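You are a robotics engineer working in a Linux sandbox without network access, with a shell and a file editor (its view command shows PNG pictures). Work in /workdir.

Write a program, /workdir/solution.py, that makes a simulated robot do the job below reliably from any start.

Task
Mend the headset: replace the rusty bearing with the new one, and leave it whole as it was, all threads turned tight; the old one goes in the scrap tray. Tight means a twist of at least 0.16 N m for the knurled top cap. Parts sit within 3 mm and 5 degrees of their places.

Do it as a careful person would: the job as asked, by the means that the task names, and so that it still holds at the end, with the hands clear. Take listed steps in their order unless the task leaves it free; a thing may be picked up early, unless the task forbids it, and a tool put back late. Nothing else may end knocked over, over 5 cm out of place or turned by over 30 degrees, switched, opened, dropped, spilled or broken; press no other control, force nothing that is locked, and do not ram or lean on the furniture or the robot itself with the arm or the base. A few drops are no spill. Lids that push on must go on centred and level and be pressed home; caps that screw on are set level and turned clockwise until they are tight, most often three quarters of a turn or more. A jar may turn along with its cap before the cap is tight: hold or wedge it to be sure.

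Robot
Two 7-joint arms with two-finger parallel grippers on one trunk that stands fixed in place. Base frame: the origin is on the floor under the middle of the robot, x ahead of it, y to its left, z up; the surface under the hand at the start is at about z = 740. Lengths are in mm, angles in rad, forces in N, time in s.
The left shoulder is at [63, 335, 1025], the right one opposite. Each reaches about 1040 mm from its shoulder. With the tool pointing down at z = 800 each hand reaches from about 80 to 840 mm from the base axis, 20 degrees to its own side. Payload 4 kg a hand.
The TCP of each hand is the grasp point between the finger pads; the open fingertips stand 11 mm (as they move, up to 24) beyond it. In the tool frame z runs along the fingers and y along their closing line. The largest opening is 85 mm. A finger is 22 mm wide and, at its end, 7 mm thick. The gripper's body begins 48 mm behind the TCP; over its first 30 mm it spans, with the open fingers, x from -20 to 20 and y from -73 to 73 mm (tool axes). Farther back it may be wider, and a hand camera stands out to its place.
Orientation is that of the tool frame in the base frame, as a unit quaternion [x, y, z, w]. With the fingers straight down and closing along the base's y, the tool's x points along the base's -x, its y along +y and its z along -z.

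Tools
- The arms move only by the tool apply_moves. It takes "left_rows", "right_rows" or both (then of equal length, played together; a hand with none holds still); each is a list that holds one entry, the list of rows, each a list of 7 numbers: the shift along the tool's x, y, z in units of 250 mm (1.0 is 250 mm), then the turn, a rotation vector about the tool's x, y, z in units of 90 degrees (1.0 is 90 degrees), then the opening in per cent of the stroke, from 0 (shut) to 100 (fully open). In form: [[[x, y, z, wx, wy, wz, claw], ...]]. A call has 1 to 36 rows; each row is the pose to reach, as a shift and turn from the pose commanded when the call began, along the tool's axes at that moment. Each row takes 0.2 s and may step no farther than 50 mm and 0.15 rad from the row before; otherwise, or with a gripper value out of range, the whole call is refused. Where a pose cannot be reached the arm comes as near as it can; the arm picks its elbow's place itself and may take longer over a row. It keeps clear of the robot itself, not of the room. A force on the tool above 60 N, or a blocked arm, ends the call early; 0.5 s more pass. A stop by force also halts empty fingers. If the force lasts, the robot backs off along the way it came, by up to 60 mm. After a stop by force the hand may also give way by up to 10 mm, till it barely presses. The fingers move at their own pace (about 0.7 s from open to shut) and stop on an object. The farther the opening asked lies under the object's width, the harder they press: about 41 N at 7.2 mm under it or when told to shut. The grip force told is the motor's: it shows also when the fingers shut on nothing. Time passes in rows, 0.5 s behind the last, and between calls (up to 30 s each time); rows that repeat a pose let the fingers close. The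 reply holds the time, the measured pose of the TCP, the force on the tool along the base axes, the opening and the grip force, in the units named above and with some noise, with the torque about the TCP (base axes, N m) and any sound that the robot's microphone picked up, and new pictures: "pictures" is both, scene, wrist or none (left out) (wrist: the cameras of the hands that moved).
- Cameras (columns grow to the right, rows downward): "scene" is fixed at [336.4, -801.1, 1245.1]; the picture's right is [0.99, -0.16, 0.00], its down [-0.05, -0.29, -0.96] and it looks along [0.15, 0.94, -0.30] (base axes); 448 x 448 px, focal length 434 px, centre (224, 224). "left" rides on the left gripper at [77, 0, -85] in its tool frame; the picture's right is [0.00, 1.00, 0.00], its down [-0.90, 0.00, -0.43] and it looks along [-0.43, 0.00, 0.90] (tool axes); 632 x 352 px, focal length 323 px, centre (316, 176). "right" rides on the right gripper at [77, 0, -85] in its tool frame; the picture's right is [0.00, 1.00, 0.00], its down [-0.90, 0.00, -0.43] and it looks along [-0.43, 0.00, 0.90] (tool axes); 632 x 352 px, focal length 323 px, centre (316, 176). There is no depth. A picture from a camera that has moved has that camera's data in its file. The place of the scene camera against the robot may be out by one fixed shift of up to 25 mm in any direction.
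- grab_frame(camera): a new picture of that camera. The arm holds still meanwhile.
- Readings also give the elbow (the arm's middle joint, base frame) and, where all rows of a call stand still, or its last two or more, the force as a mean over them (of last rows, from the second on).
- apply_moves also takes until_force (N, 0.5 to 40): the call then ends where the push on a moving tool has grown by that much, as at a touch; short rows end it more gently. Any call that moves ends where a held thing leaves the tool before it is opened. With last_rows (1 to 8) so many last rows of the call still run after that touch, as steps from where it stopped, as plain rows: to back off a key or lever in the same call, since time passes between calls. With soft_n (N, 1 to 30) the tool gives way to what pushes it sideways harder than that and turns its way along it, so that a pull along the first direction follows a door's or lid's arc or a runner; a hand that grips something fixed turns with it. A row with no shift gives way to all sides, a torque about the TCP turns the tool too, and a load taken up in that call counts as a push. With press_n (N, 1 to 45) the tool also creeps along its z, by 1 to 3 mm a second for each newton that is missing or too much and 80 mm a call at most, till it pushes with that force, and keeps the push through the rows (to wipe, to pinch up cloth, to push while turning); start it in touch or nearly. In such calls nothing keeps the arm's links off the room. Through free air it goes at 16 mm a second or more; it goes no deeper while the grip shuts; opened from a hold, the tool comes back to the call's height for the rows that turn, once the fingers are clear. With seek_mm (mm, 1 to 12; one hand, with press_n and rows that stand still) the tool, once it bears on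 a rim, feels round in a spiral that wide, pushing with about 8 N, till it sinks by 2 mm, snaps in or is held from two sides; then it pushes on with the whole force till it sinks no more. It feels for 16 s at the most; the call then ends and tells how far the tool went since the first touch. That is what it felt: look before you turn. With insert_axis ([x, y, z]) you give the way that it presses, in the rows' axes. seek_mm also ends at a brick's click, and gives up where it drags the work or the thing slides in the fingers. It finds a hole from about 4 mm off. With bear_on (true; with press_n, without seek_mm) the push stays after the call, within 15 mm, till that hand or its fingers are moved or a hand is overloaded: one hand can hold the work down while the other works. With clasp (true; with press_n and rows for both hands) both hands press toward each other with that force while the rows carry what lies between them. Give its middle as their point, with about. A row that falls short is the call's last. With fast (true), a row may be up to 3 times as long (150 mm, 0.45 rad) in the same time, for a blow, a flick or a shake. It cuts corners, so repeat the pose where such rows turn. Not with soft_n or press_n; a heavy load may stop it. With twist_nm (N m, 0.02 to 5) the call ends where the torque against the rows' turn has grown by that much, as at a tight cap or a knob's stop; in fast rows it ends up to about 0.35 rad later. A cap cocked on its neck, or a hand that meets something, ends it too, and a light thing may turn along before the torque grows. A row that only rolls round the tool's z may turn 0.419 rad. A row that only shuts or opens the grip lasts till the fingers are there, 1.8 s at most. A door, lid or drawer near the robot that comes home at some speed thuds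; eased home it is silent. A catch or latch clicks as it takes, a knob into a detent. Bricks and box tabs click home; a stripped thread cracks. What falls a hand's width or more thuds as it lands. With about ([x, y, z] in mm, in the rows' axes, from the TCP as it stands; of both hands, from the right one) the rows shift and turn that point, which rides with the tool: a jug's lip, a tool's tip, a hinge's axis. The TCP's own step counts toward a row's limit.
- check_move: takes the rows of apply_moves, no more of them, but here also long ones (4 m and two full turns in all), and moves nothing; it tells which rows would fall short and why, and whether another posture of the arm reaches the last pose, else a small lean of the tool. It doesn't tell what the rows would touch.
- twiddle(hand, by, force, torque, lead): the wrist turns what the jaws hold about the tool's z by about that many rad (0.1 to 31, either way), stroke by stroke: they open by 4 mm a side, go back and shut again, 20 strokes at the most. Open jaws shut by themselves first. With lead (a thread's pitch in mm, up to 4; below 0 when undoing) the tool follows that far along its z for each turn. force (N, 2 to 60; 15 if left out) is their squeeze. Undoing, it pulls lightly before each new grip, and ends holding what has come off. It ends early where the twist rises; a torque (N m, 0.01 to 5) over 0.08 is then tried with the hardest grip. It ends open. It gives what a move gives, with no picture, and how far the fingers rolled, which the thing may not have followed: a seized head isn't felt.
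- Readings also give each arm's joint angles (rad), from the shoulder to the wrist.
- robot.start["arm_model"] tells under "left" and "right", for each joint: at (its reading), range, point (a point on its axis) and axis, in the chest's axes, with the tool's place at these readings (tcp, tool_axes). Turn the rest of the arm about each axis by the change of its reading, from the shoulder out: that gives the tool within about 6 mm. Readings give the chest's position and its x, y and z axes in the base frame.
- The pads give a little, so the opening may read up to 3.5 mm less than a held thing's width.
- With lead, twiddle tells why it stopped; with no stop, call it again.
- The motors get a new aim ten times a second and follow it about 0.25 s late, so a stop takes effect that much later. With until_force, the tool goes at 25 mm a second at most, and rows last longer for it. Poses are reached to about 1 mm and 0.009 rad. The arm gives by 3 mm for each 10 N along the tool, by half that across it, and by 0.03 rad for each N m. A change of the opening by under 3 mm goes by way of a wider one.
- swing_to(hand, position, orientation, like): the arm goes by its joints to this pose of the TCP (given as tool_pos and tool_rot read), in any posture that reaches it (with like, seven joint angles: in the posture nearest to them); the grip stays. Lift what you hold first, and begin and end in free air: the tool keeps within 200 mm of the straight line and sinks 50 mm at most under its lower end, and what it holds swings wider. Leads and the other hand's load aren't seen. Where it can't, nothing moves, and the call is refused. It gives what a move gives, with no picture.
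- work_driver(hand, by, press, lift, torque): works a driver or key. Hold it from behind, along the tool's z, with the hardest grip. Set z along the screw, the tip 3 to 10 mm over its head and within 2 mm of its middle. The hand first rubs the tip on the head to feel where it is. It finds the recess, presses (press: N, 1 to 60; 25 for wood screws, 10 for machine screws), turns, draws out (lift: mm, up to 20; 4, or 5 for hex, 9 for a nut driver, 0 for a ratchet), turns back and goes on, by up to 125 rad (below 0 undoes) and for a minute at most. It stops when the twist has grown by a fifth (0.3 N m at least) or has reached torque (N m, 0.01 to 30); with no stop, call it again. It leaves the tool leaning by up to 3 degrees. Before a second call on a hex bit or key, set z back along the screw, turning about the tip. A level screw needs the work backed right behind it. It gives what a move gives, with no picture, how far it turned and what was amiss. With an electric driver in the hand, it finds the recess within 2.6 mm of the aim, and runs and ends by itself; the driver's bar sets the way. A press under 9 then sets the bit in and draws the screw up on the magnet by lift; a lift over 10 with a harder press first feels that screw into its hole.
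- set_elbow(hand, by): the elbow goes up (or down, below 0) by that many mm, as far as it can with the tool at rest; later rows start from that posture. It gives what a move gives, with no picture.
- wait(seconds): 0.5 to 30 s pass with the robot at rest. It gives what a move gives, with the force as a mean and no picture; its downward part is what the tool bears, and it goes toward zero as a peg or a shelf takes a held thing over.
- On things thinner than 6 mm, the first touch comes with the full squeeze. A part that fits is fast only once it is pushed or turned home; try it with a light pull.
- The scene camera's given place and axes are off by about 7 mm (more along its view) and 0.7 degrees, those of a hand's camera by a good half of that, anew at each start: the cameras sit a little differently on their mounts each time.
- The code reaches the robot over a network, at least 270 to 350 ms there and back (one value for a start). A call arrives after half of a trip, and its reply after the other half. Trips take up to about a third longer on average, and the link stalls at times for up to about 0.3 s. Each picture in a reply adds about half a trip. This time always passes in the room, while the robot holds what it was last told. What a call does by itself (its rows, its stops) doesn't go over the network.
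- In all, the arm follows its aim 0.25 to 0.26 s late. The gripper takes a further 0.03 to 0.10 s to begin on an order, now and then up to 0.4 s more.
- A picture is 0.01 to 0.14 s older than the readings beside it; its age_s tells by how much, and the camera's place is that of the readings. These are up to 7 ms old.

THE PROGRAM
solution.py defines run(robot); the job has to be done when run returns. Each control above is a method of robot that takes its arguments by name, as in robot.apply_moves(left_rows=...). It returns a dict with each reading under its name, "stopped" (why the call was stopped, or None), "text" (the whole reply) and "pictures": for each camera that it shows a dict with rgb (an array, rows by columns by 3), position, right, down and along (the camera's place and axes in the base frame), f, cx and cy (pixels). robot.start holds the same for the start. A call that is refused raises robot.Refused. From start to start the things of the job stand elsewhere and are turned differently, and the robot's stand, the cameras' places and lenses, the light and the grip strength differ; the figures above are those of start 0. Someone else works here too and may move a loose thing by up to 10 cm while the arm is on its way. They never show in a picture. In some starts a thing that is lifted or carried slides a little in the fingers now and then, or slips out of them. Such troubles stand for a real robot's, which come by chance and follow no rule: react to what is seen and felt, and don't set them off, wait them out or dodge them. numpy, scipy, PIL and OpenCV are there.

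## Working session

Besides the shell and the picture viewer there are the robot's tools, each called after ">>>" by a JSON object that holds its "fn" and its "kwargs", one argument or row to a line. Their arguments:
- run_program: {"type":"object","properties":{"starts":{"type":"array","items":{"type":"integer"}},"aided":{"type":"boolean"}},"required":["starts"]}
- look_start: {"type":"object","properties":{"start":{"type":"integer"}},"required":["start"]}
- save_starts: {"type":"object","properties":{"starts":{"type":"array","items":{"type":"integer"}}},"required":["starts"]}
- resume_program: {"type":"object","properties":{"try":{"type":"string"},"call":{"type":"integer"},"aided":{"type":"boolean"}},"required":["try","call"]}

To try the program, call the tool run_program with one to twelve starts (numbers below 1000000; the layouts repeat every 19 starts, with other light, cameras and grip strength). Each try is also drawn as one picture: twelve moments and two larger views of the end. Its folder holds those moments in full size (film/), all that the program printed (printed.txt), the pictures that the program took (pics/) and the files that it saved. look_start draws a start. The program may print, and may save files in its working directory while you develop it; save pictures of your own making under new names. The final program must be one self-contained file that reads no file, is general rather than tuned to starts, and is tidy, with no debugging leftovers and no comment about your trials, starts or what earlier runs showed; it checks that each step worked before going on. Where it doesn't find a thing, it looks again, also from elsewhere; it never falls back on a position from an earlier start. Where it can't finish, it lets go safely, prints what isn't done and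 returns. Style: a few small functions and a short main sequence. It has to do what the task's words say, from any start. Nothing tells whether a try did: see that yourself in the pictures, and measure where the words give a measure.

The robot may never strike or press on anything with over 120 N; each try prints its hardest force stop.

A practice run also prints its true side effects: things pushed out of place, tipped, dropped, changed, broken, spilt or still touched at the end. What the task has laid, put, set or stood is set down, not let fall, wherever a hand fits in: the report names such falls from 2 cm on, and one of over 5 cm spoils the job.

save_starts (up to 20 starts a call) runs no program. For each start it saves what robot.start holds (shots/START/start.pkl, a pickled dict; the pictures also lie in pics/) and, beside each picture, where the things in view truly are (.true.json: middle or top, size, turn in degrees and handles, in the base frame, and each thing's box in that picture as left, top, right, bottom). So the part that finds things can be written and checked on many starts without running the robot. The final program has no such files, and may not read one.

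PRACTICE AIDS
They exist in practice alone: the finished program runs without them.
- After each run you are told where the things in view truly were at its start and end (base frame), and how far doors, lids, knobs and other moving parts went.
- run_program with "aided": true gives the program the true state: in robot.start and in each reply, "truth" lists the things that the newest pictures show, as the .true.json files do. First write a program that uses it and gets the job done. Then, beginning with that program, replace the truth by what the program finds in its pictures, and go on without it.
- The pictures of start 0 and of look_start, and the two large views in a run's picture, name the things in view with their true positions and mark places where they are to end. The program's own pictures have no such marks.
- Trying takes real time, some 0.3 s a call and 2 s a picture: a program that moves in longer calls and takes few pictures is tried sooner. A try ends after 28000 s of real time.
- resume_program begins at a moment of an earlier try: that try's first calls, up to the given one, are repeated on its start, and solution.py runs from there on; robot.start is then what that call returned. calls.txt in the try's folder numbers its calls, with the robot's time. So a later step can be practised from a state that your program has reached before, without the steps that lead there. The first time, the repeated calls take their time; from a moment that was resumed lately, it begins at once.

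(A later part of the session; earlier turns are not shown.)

View /tmp/ends.png

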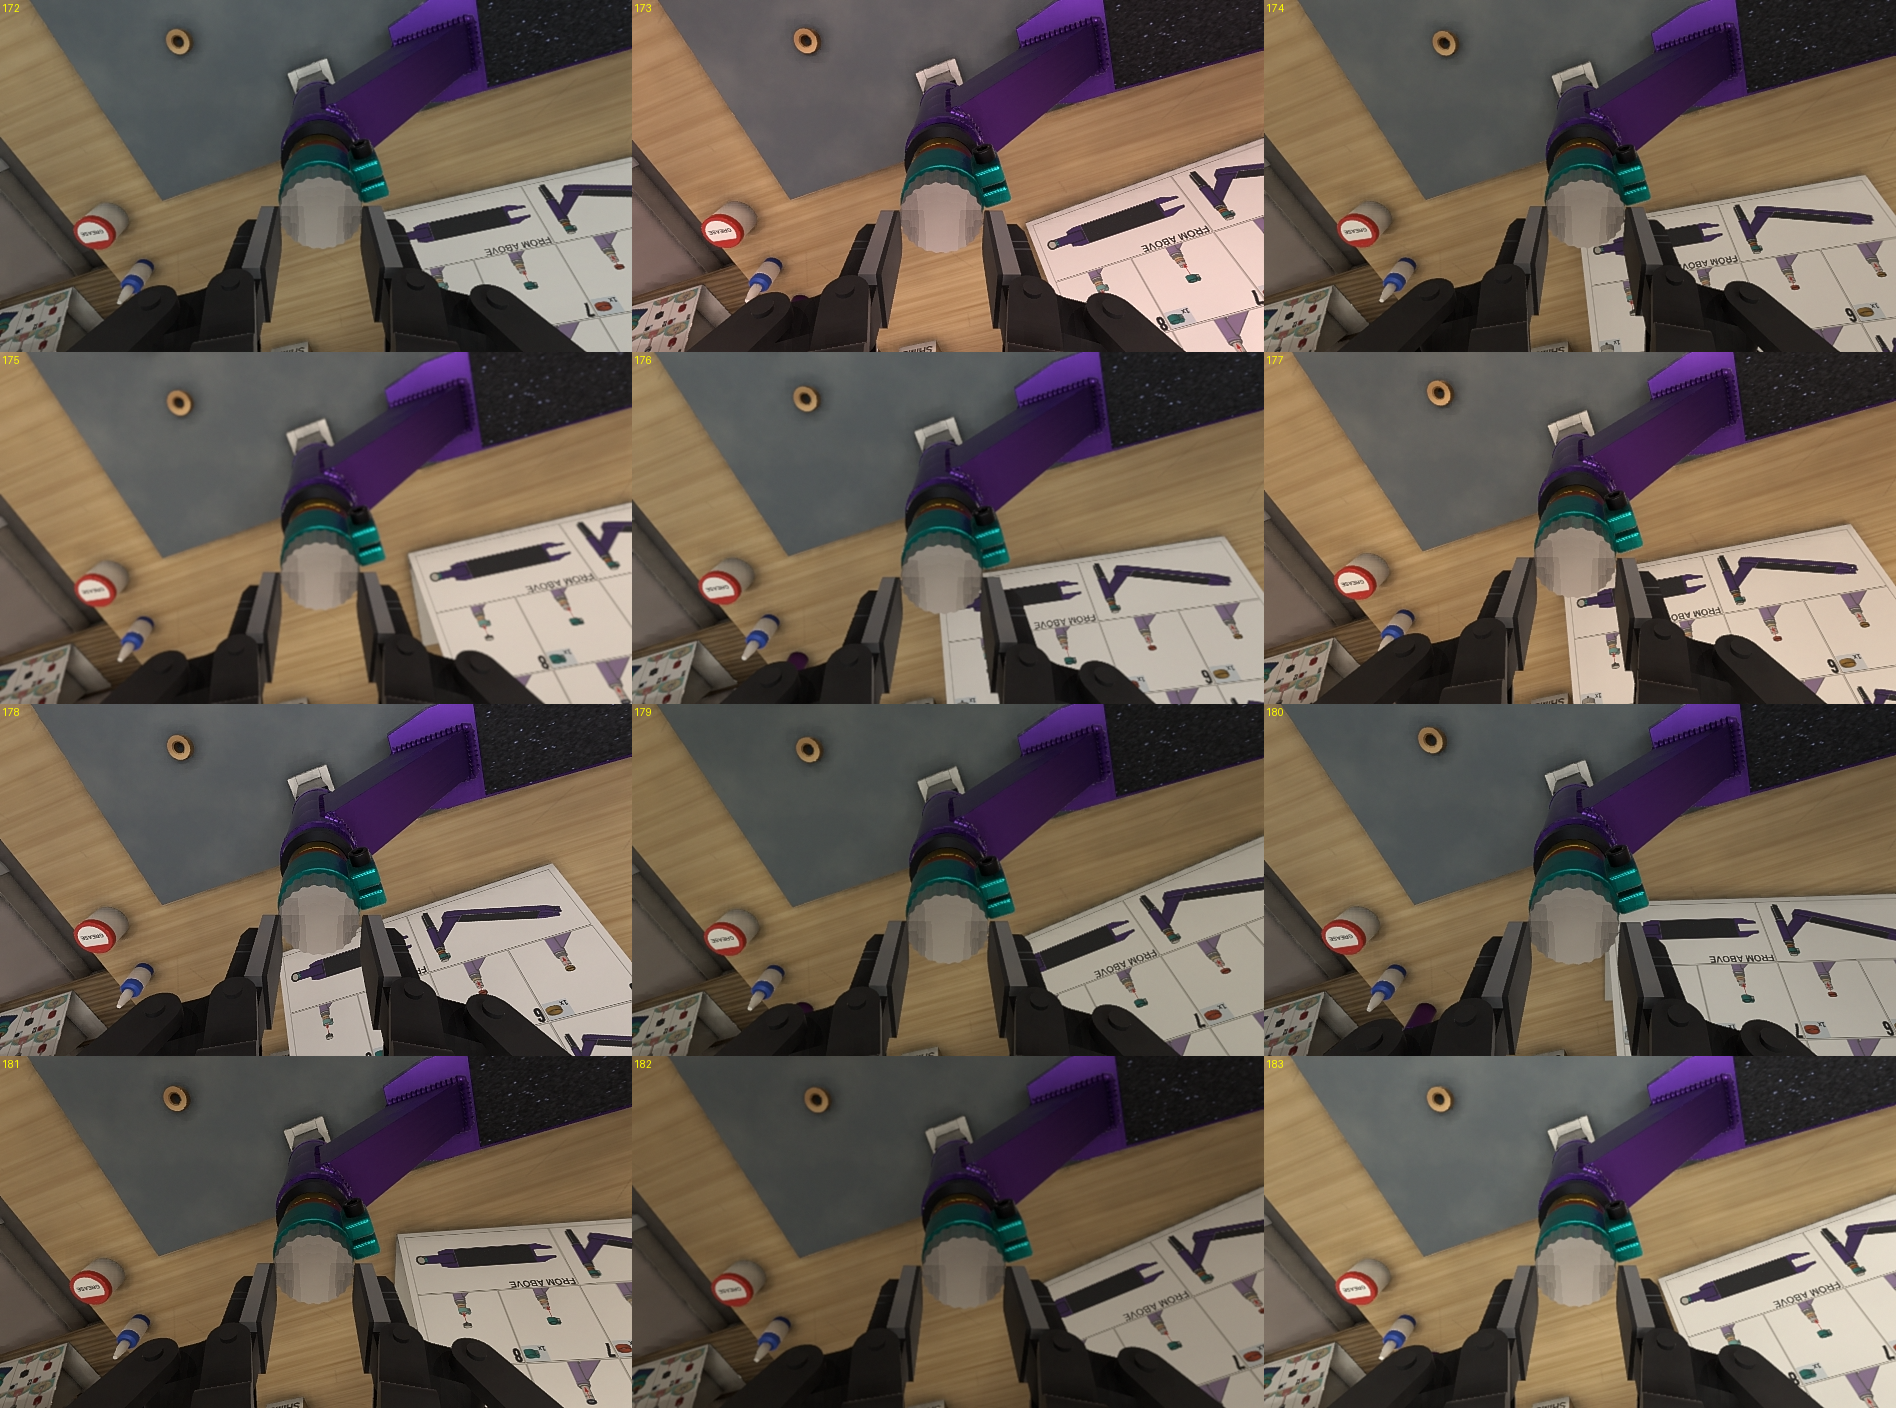

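View /tmp/rest_a.png

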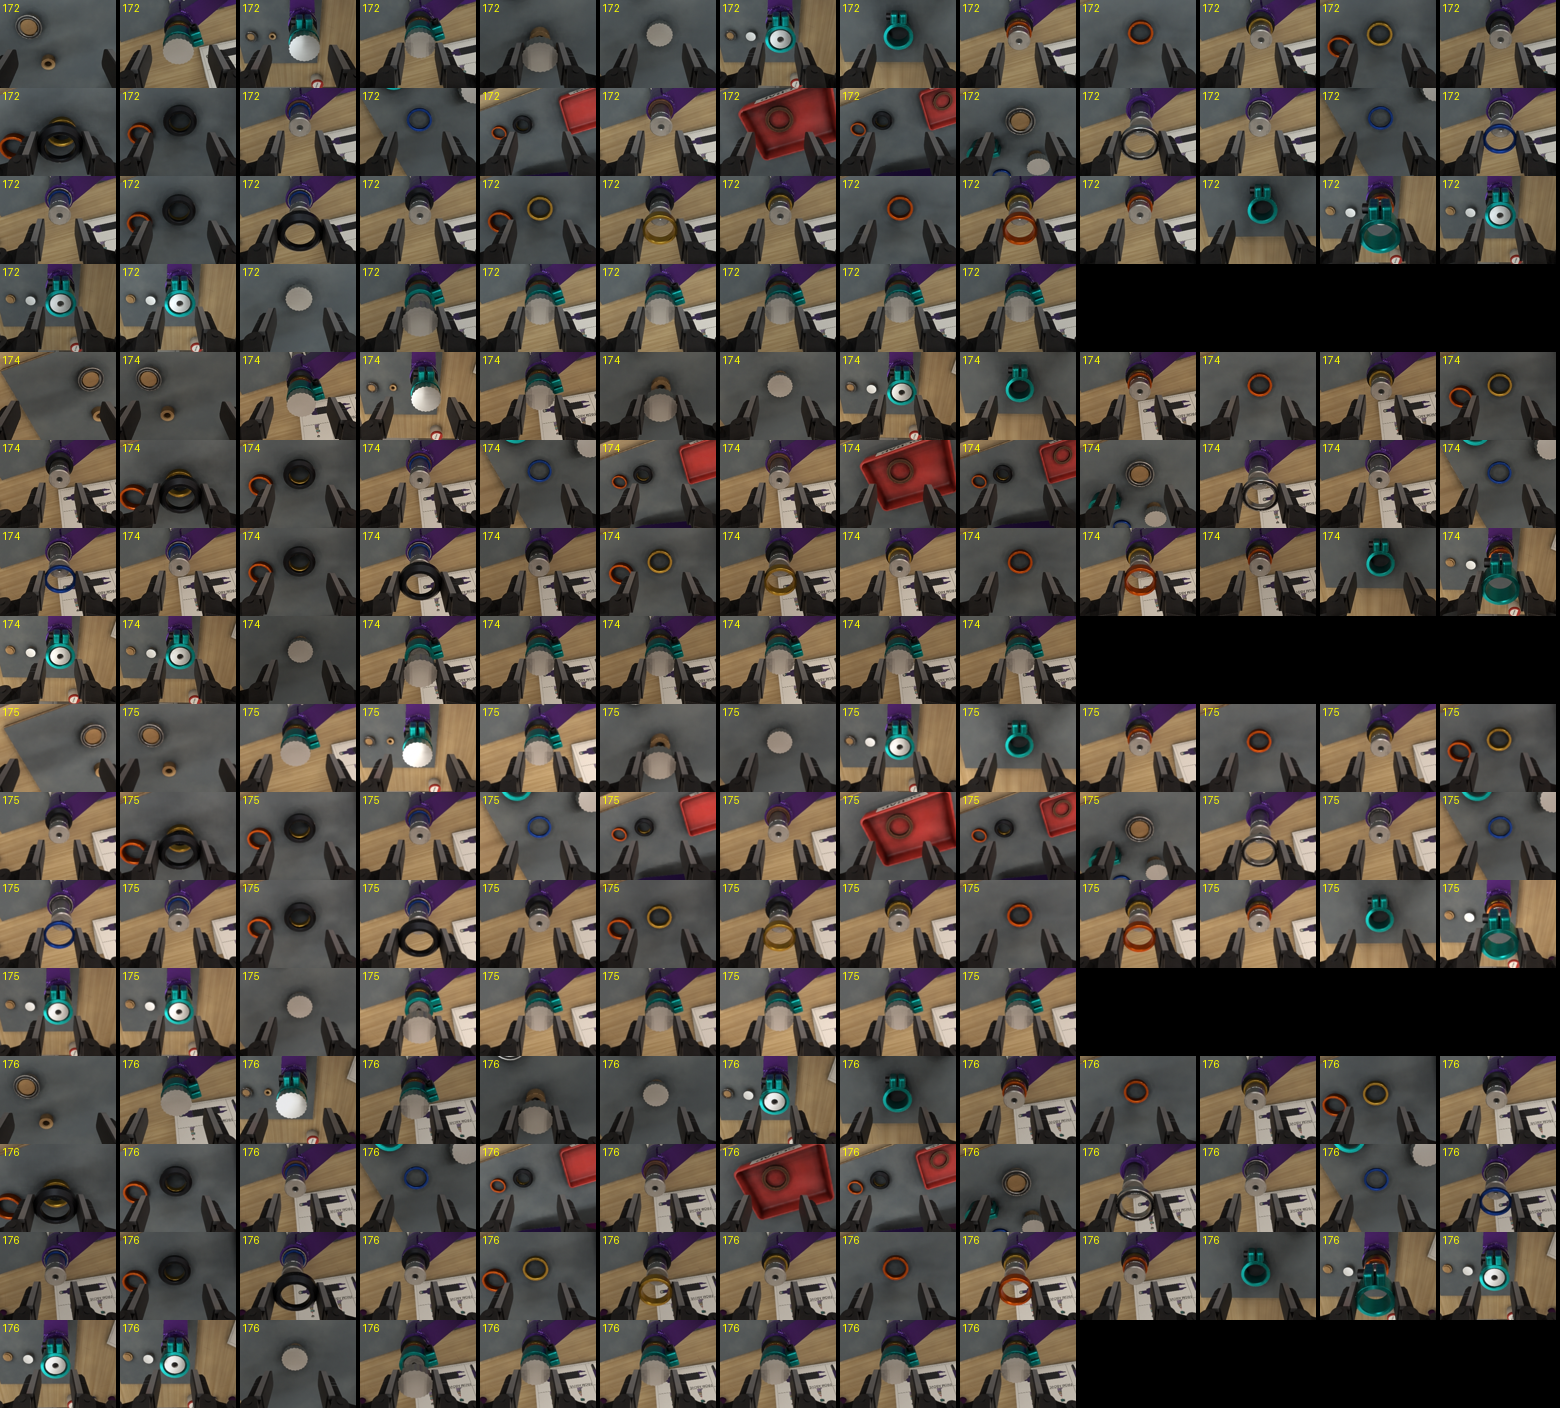

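View /tmp/rest_b.png

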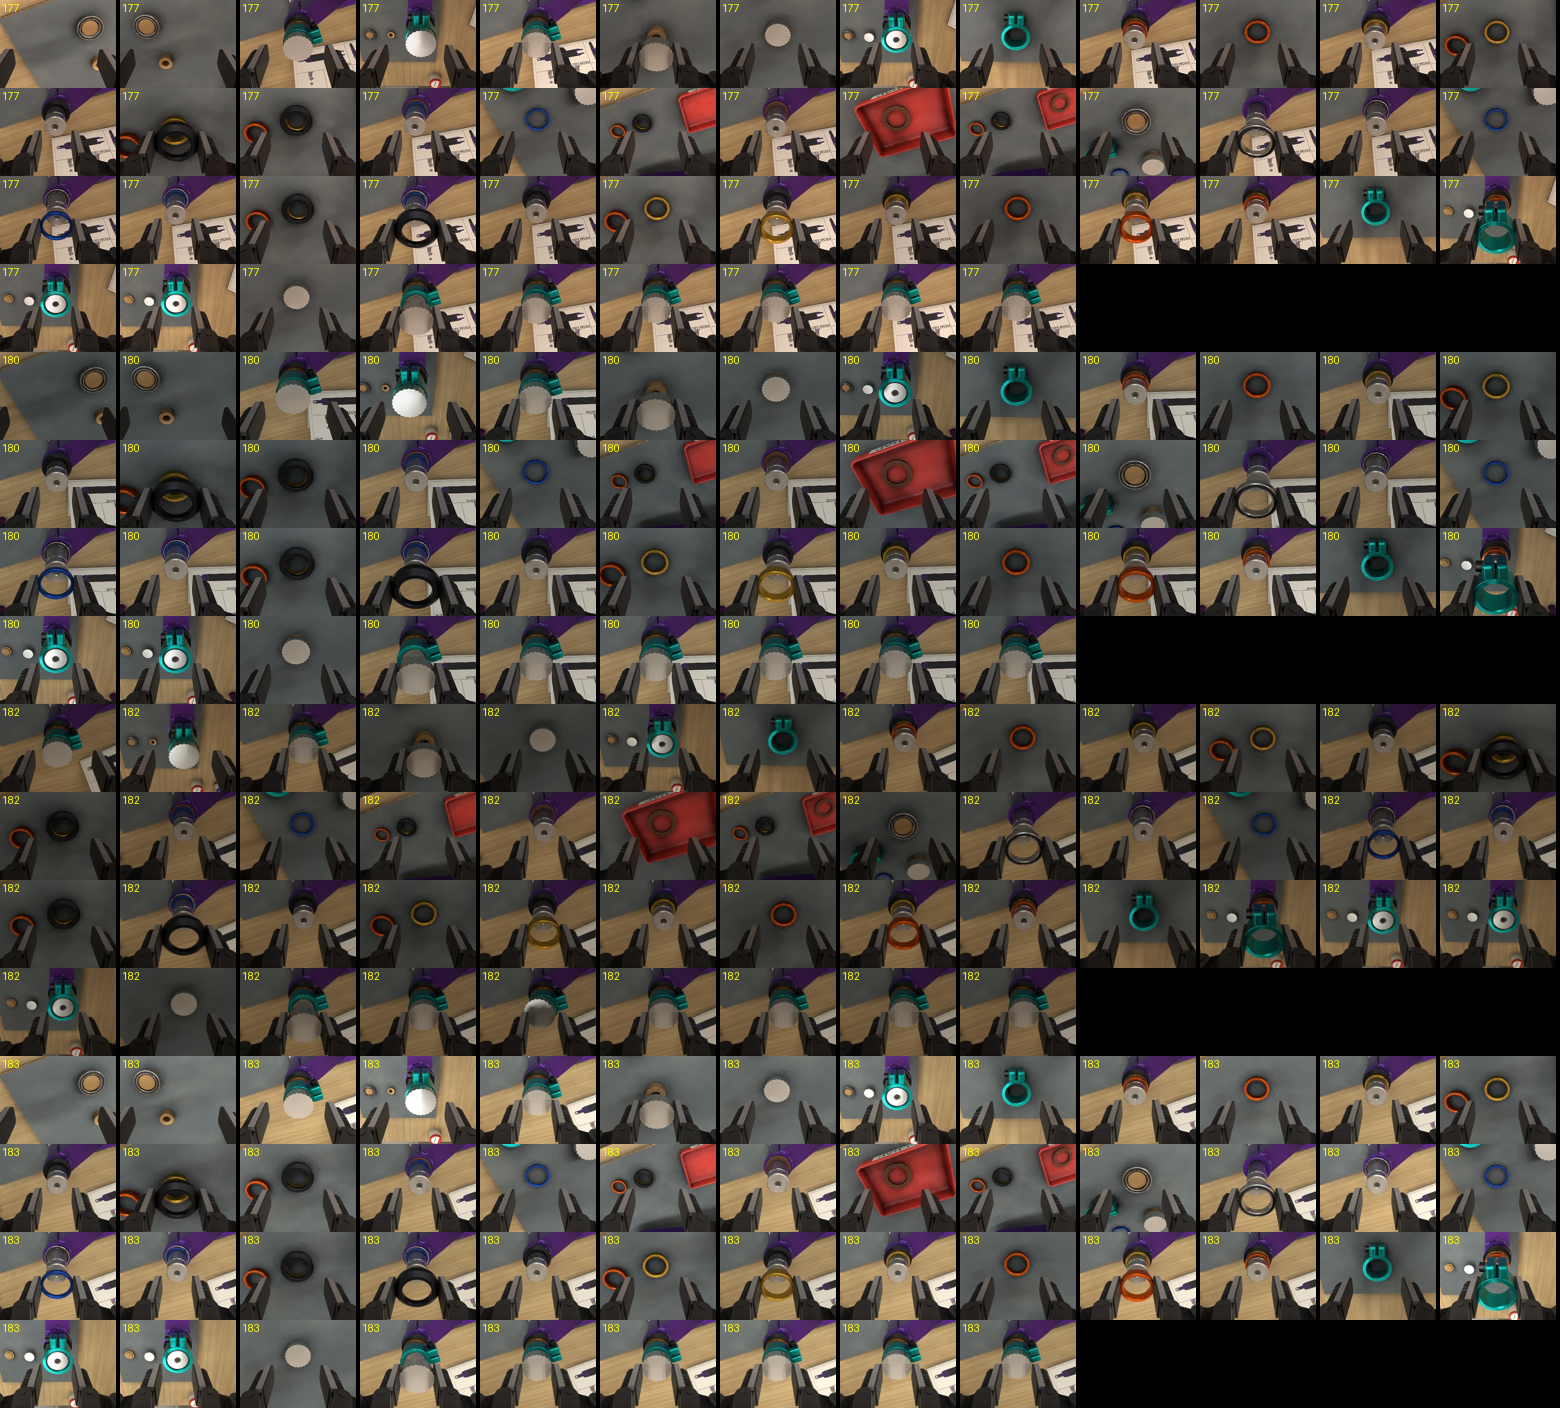

